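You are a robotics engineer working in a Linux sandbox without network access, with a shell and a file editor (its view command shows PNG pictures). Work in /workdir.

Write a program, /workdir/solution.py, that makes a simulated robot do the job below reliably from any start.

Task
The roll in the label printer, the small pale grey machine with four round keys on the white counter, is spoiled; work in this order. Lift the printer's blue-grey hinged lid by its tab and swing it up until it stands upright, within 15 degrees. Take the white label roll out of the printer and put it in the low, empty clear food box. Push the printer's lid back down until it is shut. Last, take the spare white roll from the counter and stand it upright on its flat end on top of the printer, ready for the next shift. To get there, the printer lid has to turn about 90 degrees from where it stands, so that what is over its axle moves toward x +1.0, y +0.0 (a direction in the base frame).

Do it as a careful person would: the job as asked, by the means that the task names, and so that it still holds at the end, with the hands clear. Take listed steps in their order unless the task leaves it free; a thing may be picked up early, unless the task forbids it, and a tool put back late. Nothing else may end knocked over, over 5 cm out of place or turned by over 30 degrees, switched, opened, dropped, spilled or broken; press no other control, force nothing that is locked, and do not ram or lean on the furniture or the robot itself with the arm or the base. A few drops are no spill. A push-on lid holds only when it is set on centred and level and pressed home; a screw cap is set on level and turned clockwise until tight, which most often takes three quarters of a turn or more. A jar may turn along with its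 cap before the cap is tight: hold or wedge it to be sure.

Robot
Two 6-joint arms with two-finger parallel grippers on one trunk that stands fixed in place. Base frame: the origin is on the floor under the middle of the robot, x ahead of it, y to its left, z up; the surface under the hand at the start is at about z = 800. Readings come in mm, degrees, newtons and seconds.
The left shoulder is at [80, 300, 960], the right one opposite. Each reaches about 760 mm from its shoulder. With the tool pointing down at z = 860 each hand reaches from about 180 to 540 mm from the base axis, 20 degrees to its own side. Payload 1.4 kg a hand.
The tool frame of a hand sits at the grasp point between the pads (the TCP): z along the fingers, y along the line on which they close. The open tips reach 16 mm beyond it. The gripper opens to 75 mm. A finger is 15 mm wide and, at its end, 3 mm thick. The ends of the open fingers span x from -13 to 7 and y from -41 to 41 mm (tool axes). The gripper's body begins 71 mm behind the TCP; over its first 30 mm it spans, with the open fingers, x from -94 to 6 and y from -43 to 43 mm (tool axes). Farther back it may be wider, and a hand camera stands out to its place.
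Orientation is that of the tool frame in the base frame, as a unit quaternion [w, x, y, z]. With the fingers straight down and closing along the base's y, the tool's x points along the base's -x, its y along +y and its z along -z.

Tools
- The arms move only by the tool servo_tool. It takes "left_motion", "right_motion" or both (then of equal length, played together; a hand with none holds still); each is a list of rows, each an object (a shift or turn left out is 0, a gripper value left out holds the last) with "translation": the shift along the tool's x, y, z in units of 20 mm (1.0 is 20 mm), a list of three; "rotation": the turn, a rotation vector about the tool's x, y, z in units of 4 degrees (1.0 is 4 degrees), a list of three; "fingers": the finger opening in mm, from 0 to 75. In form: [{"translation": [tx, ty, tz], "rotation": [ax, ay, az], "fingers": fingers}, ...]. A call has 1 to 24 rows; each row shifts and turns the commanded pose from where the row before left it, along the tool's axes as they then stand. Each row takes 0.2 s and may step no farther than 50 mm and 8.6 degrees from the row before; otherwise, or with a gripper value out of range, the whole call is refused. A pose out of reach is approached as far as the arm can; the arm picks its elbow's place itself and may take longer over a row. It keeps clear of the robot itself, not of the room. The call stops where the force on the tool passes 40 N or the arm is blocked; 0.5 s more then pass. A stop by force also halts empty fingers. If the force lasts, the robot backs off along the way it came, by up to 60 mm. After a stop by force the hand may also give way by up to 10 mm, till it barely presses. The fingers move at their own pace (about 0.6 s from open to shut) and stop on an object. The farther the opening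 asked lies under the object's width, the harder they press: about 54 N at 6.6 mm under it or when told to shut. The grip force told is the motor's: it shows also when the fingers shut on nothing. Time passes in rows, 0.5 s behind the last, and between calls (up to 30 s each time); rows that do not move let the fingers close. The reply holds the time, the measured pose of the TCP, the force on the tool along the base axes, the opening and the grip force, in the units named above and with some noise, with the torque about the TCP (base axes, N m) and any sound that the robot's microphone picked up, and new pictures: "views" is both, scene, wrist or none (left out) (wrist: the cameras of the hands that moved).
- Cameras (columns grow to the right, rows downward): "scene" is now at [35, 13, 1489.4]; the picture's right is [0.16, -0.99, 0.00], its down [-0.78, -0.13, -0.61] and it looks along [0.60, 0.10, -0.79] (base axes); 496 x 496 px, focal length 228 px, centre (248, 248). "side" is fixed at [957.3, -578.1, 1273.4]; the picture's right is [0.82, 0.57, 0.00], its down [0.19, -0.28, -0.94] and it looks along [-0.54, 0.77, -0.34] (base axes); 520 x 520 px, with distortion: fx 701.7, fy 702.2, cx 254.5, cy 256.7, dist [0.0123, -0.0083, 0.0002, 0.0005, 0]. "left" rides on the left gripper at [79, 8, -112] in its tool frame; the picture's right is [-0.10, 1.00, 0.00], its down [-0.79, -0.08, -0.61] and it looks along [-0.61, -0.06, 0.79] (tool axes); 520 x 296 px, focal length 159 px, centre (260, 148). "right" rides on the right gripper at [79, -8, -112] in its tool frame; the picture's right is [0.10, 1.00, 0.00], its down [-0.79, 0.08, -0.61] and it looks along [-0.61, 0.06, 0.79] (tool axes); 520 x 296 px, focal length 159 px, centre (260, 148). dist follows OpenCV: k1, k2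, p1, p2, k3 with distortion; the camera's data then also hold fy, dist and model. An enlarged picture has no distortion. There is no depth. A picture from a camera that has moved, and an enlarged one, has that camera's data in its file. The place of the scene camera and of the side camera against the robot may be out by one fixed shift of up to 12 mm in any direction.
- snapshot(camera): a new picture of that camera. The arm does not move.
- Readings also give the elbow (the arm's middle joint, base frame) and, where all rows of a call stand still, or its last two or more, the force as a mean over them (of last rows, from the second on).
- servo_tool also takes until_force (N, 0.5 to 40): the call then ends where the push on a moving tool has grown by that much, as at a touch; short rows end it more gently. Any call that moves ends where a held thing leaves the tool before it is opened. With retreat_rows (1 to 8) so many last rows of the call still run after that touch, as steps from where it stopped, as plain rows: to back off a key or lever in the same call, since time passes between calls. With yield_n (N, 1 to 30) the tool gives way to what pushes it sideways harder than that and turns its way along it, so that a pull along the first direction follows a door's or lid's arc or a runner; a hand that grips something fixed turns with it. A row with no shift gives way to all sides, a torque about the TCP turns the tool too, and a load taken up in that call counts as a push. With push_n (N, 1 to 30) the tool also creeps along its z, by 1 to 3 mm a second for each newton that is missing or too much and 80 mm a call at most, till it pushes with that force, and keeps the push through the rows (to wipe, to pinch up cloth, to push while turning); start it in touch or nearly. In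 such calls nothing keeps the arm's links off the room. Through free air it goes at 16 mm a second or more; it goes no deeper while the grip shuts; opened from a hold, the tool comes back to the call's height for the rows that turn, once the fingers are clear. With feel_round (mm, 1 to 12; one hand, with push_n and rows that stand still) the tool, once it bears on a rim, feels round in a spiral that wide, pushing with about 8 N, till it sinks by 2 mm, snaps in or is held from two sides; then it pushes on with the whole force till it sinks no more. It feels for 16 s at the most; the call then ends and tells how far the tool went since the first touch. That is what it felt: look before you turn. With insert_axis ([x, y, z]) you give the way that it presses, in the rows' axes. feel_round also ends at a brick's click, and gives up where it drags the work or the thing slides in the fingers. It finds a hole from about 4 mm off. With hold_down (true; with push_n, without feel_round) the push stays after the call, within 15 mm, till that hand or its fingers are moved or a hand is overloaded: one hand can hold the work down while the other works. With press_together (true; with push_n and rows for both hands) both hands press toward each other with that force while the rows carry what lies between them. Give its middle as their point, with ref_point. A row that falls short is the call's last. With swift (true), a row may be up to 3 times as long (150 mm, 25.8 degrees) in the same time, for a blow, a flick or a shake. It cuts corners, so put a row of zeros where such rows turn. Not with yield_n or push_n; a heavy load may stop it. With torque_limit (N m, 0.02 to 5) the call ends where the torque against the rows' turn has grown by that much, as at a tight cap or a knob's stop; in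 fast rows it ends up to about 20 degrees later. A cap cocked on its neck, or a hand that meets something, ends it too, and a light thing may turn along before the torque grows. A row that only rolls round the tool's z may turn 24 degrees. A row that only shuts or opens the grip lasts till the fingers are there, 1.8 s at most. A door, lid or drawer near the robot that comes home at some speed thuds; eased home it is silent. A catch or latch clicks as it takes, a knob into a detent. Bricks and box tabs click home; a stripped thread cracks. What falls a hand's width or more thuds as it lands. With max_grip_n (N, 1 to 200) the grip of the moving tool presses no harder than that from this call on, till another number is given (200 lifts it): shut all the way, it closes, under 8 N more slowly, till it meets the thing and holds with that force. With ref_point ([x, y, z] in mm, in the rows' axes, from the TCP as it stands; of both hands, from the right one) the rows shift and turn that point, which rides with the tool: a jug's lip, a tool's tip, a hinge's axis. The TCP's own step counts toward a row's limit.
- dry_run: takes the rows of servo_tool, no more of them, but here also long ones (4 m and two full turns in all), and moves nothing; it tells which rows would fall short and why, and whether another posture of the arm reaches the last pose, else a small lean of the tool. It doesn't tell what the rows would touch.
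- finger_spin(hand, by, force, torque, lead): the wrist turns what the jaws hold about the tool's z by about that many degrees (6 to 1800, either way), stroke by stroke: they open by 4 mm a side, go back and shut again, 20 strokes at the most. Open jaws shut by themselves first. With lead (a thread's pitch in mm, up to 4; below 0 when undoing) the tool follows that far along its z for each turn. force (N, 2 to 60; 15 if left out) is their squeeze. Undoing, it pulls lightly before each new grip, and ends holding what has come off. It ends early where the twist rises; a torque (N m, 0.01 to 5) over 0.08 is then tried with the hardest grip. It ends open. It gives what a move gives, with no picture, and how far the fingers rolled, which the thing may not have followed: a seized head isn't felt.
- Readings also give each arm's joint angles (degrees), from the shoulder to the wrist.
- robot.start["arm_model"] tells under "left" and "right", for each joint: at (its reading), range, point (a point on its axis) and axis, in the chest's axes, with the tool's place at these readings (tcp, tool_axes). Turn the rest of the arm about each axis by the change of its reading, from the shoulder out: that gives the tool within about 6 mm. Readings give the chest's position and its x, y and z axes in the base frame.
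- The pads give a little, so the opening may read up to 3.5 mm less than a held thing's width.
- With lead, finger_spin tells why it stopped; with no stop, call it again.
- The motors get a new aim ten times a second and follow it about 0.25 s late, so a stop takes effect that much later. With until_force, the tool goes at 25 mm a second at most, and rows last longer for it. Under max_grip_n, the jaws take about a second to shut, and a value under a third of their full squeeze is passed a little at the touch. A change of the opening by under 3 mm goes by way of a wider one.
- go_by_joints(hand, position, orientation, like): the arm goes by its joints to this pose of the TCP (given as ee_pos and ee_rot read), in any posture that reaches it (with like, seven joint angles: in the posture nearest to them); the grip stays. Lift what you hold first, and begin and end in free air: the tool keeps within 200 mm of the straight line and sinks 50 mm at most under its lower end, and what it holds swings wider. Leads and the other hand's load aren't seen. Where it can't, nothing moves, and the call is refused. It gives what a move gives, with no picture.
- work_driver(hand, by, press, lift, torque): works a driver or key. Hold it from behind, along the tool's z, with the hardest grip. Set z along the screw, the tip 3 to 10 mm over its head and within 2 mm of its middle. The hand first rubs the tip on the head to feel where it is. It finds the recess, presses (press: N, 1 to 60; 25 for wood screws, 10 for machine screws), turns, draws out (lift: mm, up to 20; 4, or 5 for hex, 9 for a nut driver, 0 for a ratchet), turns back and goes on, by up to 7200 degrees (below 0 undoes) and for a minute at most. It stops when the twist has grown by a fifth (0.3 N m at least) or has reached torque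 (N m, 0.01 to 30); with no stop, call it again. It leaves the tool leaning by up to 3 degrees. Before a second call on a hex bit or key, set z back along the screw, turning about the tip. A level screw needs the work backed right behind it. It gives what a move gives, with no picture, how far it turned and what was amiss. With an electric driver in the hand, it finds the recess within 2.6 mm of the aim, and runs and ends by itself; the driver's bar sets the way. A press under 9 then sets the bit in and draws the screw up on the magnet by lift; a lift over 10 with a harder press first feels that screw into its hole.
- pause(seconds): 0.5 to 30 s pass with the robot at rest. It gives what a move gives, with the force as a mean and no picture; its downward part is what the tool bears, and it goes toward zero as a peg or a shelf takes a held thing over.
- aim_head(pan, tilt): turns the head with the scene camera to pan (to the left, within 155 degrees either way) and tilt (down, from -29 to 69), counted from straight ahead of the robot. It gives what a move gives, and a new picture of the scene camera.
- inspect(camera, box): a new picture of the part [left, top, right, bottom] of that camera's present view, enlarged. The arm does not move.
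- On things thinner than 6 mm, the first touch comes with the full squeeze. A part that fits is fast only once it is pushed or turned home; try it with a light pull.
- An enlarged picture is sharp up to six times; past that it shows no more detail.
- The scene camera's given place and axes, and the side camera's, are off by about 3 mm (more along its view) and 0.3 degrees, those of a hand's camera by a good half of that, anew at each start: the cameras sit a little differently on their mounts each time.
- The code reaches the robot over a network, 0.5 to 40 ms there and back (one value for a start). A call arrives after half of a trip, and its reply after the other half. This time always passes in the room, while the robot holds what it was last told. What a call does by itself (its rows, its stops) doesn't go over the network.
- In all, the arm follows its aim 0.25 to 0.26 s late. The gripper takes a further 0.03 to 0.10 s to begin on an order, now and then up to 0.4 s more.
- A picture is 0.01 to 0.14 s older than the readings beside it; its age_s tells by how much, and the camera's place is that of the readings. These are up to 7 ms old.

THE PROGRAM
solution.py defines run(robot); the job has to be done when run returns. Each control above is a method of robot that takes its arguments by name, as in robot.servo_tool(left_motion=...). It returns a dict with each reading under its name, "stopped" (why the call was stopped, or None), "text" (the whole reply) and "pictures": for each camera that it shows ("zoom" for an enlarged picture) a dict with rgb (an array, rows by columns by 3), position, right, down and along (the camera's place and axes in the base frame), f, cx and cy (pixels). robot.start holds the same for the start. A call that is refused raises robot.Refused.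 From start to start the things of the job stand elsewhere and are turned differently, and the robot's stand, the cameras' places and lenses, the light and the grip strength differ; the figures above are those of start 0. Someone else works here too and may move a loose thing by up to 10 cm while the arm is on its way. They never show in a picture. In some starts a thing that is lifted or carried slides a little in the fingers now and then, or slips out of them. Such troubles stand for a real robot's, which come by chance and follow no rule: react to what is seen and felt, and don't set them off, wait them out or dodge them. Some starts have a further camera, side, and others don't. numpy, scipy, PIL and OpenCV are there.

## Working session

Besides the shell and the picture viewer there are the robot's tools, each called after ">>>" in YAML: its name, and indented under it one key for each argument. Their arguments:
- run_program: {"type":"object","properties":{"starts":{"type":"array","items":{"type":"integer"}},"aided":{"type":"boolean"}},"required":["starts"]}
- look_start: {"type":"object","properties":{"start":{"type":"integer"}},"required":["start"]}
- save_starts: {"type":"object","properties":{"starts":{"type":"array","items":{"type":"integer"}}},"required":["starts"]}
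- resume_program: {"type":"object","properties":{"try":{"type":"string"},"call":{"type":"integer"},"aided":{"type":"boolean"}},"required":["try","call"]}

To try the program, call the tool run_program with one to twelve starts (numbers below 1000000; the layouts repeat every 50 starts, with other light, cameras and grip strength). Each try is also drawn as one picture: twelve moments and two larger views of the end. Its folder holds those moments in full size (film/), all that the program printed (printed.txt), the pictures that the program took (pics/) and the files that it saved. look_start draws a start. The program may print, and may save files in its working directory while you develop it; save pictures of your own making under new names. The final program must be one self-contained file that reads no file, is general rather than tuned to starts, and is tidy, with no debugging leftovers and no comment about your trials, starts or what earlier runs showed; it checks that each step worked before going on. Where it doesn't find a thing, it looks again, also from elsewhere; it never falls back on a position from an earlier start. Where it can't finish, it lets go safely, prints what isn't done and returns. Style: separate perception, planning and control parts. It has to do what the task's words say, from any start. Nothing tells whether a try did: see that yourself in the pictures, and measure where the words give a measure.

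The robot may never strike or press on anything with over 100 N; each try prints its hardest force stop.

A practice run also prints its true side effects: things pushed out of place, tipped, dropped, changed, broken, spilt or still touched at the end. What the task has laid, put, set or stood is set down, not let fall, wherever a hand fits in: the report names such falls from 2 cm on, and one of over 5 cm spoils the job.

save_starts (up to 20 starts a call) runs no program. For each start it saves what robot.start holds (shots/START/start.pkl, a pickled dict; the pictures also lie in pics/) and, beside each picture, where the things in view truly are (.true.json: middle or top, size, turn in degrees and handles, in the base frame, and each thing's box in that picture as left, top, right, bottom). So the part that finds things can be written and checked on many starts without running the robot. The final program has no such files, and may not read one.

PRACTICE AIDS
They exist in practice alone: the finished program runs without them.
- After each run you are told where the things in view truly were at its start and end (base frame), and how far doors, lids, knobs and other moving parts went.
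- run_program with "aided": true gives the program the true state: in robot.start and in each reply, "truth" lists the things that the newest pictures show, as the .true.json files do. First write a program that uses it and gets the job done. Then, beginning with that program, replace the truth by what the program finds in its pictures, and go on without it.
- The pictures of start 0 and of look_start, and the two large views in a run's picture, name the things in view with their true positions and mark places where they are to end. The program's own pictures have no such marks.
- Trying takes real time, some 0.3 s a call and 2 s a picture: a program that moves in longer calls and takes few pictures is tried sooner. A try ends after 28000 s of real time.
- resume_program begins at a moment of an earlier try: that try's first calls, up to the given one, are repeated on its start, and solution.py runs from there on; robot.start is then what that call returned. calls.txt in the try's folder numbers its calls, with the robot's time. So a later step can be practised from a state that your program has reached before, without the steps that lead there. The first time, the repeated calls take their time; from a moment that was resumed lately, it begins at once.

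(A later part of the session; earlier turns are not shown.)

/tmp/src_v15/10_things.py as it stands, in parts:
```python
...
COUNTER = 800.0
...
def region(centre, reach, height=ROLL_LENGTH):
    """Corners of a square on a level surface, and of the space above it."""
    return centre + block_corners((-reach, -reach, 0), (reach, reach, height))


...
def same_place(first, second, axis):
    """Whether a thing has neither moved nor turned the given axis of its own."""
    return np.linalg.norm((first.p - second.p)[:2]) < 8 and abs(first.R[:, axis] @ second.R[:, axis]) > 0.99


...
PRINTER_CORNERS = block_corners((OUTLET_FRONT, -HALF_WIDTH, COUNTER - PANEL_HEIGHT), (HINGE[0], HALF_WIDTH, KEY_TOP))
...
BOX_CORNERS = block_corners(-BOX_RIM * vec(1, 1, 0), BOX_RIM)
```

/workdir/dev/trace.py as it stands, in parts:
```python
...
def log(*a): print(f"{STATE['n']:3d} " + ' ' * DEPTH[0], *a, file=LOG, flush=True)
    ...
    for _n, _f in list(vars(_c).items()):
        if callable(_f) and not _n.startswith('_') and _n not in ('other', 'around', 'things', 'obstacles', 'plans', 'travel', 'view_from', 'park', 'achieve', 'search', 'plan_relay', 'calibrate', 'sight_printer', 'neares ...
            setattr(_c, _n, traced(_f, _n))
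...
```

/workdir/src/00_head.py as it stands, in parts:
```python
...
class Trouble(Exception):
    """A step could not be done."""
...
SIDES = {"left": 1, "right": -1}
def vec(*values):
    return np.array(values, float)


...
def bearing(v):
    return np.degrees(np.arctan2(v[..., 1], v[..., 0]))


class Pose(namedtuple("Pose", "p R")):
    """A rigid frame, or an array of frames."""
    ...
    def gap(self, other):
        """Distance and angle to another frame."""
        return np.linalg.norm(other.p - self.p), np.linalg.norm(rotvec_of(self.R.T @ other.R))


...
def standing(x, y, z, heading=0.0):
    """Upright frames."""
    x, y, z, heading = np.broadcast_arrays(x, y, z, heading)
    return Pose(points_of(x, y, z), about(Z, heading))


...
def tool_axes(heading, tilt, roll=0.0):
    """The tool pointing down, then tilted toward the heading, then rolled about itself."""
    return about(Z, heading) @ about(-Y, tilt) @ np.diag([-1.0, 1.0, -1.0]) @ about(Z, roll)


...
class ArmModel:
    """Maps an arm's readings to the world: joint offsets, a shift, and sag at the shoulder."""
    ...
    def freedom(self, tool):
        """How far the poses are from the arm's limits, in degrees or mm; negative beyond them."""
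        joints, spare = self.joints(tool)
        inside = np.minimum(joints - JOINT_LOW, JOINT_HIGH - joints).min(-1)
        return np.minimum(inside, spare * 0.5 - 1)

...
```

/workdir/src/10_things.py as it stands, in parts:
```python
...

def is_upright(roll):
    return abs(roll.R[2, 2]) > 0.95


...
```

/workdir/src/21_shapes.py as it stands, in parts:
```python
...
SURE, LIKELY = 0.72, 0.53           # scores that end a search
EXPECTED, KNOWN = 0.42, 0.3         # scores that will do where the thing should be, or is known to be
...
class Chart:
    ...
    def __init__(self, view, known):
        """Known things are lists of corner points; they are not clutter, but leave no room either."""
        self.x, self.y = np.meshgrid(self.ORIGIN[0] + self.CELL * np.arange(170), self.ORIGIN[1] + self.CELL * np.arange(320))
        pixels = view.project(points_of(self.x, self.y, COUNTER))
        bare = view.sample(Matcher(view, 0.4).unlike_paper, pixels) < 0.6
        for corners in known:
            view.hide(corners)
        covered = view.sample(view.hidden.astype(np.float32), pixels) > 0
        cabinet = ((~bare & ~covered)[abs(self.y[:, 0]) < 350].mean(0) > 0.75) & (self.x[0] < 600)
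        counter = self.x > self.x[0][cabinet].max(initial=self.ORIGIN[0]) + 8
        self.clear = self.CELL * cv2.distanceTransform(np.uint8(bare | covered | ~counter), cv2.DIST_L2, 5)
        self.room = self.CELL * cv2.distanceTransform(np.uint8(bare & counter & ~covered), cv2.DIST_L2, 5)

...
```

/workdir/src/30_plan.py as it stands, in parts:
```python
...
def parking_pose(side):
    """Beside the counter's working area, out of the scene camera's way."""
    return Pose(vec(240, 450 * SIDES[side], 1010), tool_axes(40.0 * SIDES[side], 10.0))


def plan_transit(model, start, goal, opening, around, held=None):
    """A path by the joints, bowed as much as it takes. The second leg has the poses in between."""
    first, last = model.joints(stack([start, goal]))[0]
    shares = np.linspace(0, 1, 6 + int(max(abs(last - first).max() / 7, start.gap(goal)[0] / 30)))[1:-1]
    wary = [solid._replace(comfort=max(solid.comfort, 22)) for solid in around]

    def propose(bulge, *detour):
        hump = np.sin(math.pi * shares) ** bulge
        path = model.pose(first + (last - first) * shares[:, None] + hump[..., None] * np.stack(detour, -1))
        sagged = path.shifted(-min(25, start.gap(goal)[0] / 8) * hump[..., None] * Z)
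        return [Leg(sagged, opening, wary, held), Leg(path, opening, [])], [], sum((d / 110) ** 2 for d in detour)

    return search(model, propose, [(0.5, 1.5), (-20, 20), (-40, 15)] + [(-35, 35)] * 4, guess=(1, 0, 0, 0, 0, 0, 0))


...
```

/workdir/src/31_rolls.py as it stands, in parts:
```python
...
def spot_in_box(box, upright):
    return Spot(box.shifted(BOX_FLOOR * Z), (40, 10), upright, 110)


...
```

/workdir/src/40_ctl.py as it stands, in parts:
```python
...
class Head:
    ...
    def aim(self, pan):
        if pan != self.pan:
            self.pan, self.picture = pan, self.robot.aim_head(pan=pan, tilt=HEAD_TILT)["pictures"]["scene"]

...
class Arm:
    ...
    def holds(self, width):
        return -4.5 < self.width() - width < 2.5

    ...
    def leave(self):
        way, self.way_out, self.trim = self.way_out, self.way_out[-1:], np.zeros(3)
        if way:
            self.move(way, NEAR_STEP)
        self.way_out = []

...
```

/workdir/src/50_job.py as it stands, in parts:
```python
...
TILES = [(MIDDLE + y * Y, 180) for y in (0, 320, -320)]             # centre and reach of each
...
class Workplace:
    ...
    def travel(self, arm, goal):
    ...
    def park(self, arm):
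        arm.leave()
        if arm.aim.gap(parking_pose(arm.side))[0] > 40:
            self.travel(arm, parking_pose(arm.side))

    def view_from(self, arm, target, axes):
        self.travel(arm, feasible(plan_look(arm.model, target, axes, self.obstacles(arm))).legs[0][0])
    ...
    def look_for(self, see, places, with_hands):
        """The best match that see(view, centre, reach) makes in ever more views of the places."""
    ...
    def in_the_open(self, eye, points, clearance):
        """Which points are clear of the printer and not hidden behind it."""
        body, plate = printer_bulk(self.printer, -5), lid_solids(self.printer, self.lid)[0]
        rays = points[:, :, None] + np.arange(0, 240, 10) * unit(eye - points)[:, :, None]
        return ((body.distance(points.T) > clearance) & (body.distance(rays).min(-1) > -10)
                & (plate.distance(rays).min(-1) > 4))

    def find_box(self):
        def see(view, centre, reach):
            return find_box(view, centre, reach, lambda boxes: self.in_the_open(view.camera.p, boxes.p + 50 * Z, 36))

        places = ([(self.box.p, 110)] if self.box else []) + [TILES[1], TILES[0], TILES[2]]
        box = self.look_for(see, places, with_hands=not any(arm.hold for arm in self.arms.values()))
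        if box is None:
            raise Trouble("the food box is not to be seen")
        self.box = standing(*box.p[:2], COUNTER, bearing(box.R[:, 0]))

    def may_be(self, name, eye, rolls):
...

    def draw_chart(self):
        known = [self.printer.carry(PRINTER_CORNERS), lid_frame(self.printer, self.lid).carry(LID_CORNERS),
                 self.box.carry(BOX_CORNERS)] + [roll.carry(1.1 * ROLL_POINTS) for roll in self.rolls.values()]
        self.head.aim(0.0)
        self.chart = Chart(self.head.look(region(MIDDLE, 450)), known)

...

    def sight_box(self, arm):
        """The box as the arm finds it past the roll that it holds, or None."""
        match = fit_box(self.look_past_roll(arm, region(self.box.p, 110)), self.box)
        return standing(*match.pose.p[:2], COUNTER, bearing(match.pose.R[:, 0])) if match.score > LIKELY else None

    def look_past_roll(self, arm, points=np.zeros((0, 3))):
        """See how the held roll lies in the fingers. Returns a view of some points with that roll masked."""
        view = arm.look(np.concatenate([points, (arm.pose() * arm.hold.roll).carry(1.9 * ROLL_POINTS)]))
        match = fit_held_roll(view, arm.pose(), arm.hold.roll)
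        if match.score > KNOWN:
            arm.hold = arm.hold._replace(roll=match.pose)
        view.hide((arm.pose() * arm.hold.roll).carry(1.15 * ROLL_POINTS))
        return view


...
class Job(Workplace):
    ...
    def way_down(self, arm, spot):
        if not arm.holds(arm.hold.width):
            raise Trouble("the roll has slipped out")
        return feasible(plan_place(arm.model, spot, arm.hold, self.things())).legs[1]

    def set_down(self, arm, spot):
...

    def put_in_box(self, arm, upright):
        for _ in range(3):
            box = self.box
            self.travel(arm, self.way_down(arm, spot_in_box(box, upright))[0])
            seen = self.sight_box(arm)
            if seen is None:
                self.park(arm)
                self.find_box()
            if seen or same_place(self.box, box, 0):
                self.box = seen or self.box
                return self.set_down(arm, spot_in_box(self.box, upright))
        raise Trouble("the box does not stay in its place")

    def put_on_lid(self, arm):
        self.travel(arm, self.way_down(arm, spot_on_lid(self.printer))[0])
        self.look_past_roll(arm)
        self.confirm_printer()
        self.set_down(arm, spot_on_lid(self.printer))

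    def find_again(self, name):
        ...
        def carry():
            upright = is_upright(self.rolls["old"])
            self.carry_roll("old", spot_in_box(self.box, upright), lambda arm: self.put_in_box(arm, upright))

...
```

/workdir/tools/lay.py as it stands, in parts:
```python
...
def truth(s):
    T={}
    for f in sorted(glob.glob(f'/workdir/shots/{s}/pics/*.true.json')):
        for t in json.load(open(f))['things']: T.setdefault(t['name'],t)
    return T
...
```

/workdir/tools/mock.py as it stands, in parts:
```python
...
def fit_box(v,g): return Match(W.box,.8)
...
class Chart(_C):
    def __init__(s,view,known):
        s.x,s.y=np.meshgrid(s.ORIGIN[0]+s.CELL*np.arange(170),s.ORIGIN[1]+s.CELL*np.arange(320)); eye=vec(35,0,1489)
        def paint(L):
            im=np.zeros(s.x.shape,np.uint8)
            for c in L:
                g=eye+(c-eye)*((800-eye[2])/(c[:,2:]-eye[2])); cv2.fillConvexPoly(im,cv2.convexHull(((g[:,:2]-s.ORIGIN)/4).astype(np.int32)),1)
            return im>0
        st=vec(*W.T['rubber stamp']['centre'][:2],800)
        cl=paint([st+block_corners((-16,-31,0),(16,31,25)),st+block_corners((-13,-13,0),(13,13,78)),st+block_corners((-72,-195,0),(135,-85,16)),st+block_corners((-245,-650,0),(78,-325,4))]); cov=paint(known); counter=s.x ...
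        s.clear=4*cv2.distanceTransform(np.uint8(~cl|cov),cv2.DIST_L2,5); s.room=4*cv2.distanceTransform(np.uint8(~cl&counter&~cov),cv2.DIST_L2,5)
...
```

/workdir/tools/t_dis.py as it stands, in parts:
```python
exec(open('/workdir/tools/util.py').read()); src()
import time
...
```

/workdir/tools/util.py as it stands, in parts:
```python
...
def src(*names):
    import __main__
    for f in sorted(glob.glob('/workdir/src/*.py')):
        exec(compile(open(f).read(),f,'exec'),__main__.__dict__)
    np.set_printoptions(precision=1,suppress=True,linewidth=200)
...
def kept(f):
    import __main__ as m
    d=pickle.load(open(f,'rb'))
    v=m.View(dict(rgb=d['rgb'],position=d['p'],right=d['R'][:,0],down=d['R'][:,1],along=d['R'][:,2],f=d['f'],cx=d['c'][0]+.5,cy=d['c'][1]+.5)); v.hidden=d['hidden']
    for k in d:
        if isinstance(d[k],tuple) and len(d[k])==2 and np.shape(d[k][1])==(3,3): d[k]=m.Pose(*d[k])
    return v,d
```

View /workdir/view/a.png

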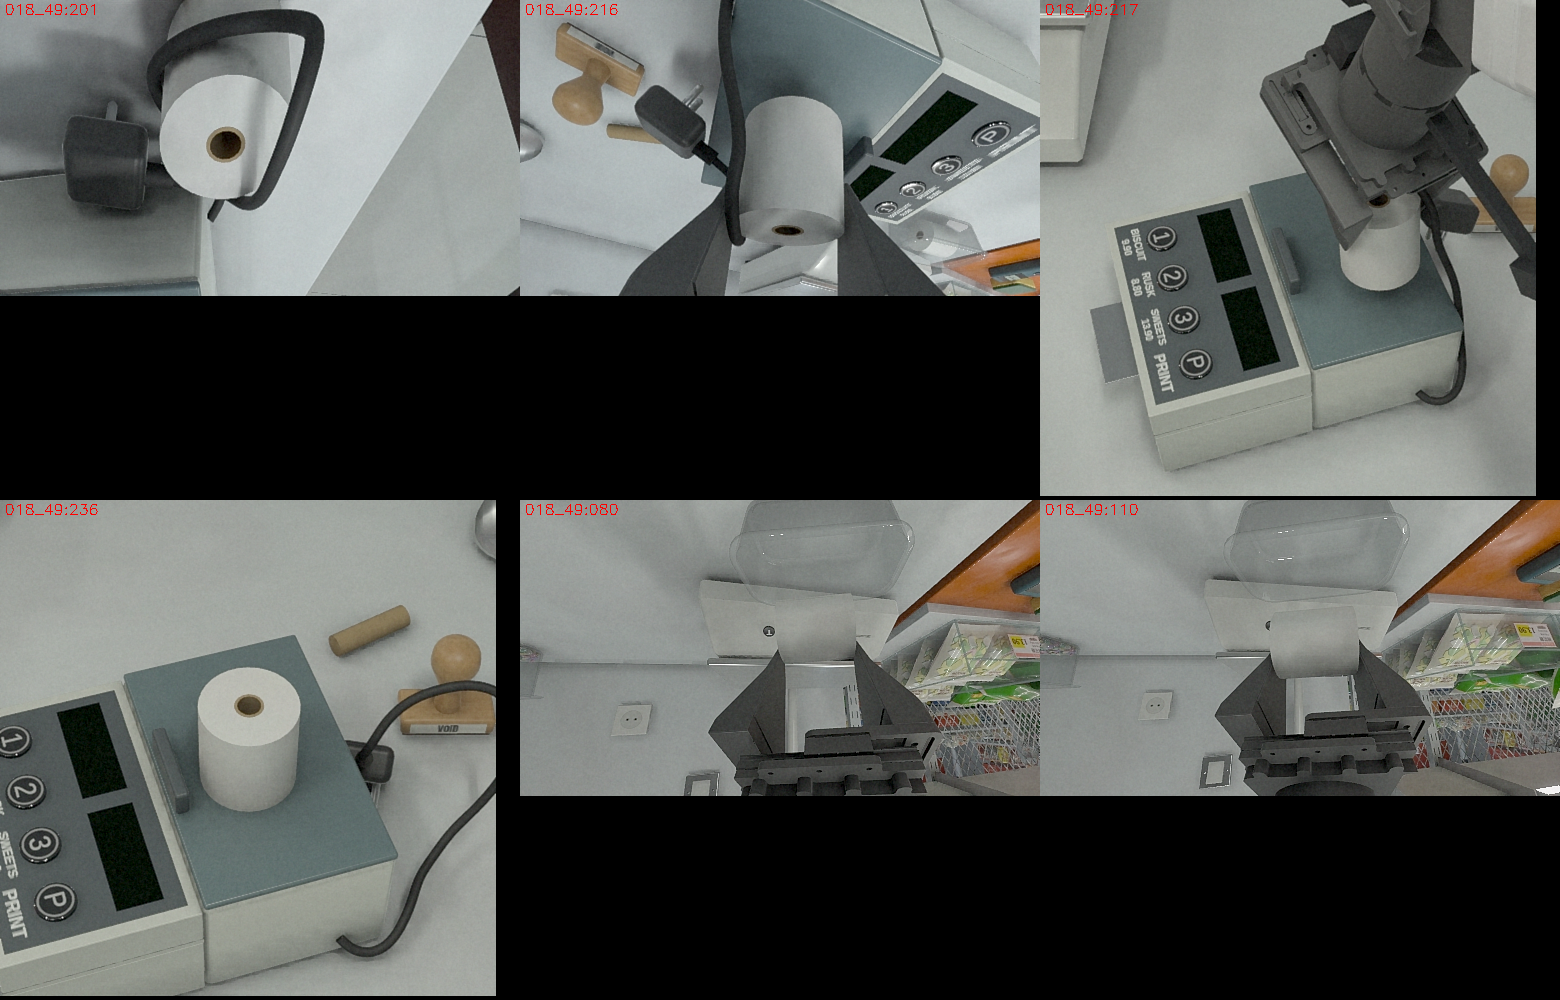

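```bash
cd /workdir && python3 - <<'E'
p='src/21_shapes.py'; s=open(p).read()
s=s.replace('''        counter = self.x > self.x[0][cabinet].max(initial=self.ORIGIN[0]) + 8
''','''        self.edge = self.x[0][cabinet].max(initial=self.ORIGIN[0]) + 8
        counter = self.x > self.edge
''')
open(p,'w').write(s)
p='src/30_plan.py'; s=open(p).read()
s=s.replace('''def plan_transit(''','''def waiting_pose(side, chart):
    """Out of the scene camera's way too, but over the counter, for a hand that holds something."""
    return Pose(vec(chart.edge + 80, 410 * SIDES[side], 950), tool_axes(18.0 * SIDES[side], 15.0))


def plan_transit(''')
open(p,'w').write(s)
p='src/50_job.py'; s=open(p).read()
s=s.replace('''        arm.leave()
        if arm.aim.gap(parking_pose(arm.side))[0] > 40:
            self.travel(arm, parking_pose(arm.side))
''','''        arm.leave()
        pose = waiting_pose(arm.side, self.chart) if arm.hold else parking_pose(arm.side)
        if arm.aim.gap(pose)[0] > 40:
            self.travel(arm, pose)
''')
s=s.replace('''    def find_box(self):
        def see(view, centre, reach):
            return find_box(view, centre, reach, lambda boxes: self.in_the_open(view.camera.p, boxes.p + 50 * Z, 36))

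        places = ([(self.box.p, 110)] if self.box else []) + [TILES[1], TILES[0], TILES[2]]
        box = self.look_for(see, places, with_hands=not any(arm.hold for arm in self.arms.values()))
        if box is None:
            raise Trouble("the food box is not to be seen")
        self.box = standing(*box.p[:2], COUNTER, bearing(box.R[:, 0]))
''','''    def see_box(self, view, centre, reach):
        return find_box(view, centre, reach, lambda boxes: self.in_the_open(view.camera.p, boxes.p + 50 * Z, 36))

    def find_box(self):
        places = ([(self.box.p, 110)] if self.box else []) + [TILES[1], TILES[0], TILES[2]]
        box = self.look_for(self.see_box, places, with_hands=not any(arm.hold for arm in self.arms.values()))
        if box is None:
            raise Trouble("the food box is not to be seen")
        self.box = on_counter(box)
''')
a=s.index("    def sight_box("); b=s.index("    def look_past_roll")
s=s[:a]+'''    def sight_box(self, arm):
        """The best match of the box that the arm makes past the roll that it holds."""
        view = self.look_past_roll(arm, region(self.box.p, 150))
        return max([fit_box(view, self.box)] + self.see_box(view, self.box.p, 110), key=lambda match: match.score)

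'''+s[b:]
a=s.index("    def put_in_box("); b=s.index("    def put_on_lid")
s=s[:a]+'''    def put_in_box(self, arm, upright):
        """Look at the box from above it. Where the hand isn't sure of it, the head looks too."""
        for _ in range(4):
            expected = self.box
            self.travel(arm, self.way_down(arm, spot_in_box(expected, upright))[0])
            seen = self.sight_box(arm)
            is_near = seen.score > KNOWN and seen.pose.gap(expected)[0] < 18
            if seen.score > LIKELY and is_near or seen.score > SURE:
                self.box, is_there = on_counter(seen.pose), is_near
            else:
                self.park(arm)
                self.find_box()
                is_there = same_place(self.box, expected, 0)
            if is_there:
                self.box = on_counter(seen.pose) if is_near else self.box
                return self.set_down(arm, spot_in_box(self.box, upright))
        raise Trouble("the box does not stay in its place")

'''+s[b:]
open(p,'w').write(s)
p='src/10_things.py'; s=open(p).read()
s=s.replace('''def is_upright(''','''def on_counter(pose):
    return standing(*pose.p[:2], COUNTER, bearing(pose.R[:, 0]))


def is_upright(''')
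open(p,'w').write(s)
E
sed -i "s/counter=s.x>st\[0\]-270/counter=s.x>st[0]-270; s.edge=st[0]-270/" tools/mock.py; sed -i "s/'planners_for',/'planners_for', 'see_box',/" dev/trace.py
python3 - <<'E'
exec(open('/workdir/tools/util.py').read()); src()
for f in sorted(glob.glob('/workdir/runs/01[58]_*/log.txt')):
    n=[int(l.split()[0]) for l in open(f) if 'draw_chart' in l][0]
    for k in (1,2):
        g=f.replace('log.txt',f'v{n+k:03d}.pkl')
        if os.path.exists(g): break
    v,d=kept(g); s=int(f.split('start')[1].split('/')[0])%50
    c=Chart(v,[d['P'].carry(PRINTER_CORNERS),d['box'].carry(BOX_CORNERS)]); T=truth(s)
    m=ArmModel('left')
    print(s,c.edge,T['rubber stamp']['centre'][:2], m.freedom(waiting_pose('left',c)).round())
E
python3 tools/t_dis.py
```

```text
1 416.0 [700.0, -190.0] 21.0
10 416.0 [700.0, -290.0] 21.0
13 464.0 [750.0, -140.0] 1.0
15 408.0 [700.0, -190.0] 23.0
19 412.0 [700.0, -290.0] 22.0
29 312.0 [600.0, -190.0] 32.0
33 452.0 [750.0, -240.0] 6.0
36 356.0 [650.0, -240.0] 29.0
44 372.0 [650.0, -240.0] 28.0
47 408.0 [700.0, -190.0] 23.0
6 420.0 [700.0, -190.0] 19.0
7 316.0 [600.0, -240.0] 32.0
16 320.0 [600.0, -140.0] 32.0
31 416.0 [700.0, -190.0] 21.0
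44 372.0 [650.0, -240.0] 28.0
49 308.0 [600.0, -140.0] 32.0
49 left 570 0.32 11.3 [ 58.9   8.4   2.8 -57.4  18.2   8.    3.2  -0.3 -10.5  -0.5 -22.6   0.7] 20.2
  pinch [-16.6] in [38.3 24.8 32.2 17.6  5.6 -1.3 -3.8 -6.1] out [38.3 24.8 32.2 17.6  5.6 -1.4 -4.8 -5.2] roll [14.  13.9 13.9  2.1  2.8  2.5  1.   1.1]
49 right 570 0.87 9.48 [ 19.6  16.    1.6  17.4  22.8   8.    1.3 -32.5  79.6  -0.2  11.4   0.3] 17.8
  pinch [-12.1] in [39.  26.6 15.9  7.8  0.2 -1.1 -3.5 -1.9] out [39.  25.6 13.8  1.1 -3.6 -2.9 -5.  -5. ] roll [11.3 10.5 10.5  1.2  0.8  0.5  0.3  1.1]
44 left 255 1.24 21.47 [ 63.7  16.    4.   -0.9  30.6  31.1  -0.9 -10.7 -47.2  -0.9 -20.    0.4] 8.2
  pinch [-22.1] in [ 41.4  22.5   1.8  -0.4  -1.2  -1.4  -3.2 -10.3] out [ 44.6  22.5   1.8  -0.   -0.4  -1.8  -3.4 -10.3] roll [29.9 11.1  7.   2.6  1.3  0.4  1.3  3.4]
44 right 255 0.0 0.29 [ 42.6   7.5   0.1 -57.7  -2.1  57.8   0.2   0.1 -11.1  -0.6  19.    0.1] 8.6
  pinch [10.2] in [83.2 57.5 46.3 35.5 28.1 21.8 16.  10.2] out [83.2 57.5 46.3 35.5 28.1 21.8 16.  10.2] roll [62.8 40.7 33.4 24.6 17.5 11.5  6.1  3.4]
```

View /workdir/view/a.png

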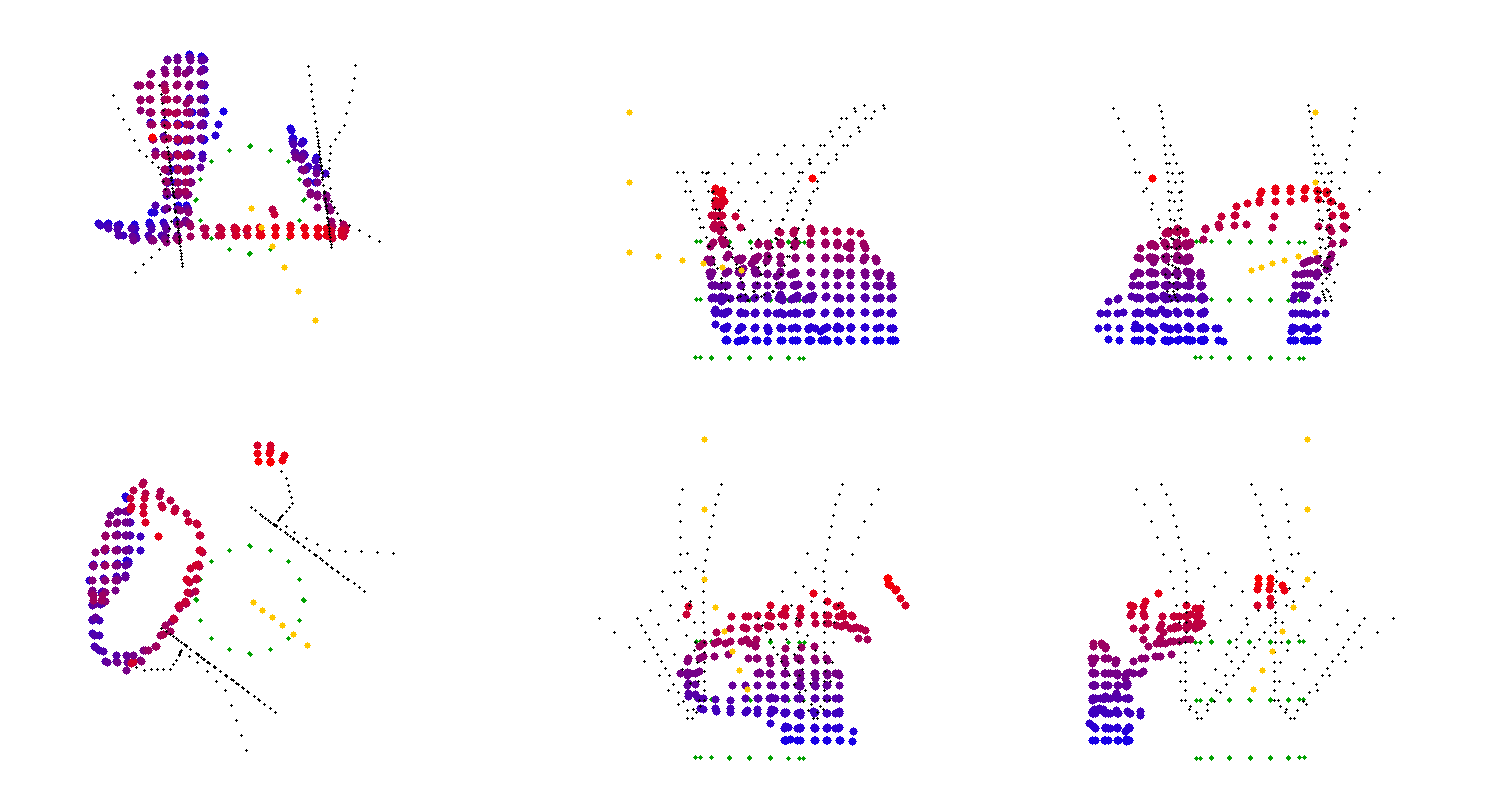

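```bash
cd /workdir; ls; wc -l src/*.py; cat b.sh; ls runs | tail -5
```

```text
__pycache__
b.sh
dev
pics
runs
shots
solution.py
src
start0
tools
view
  253 src/00_head.py
   96 src/10_things.py
  214 src/20_see.py
  294 src/21_shapes.py
  297 src/30_plan.py
  171 src/31_rolls.py
  161 src/40_ctl.py
  601 src/50_job.py
 2087 total
#!/bin/bash
cd /workdir; cat src/*.py "$@" > solution.py; python3 -m py_compile solution.py
017_start49
018_start16
018_start31
018_start44
018_start49
```

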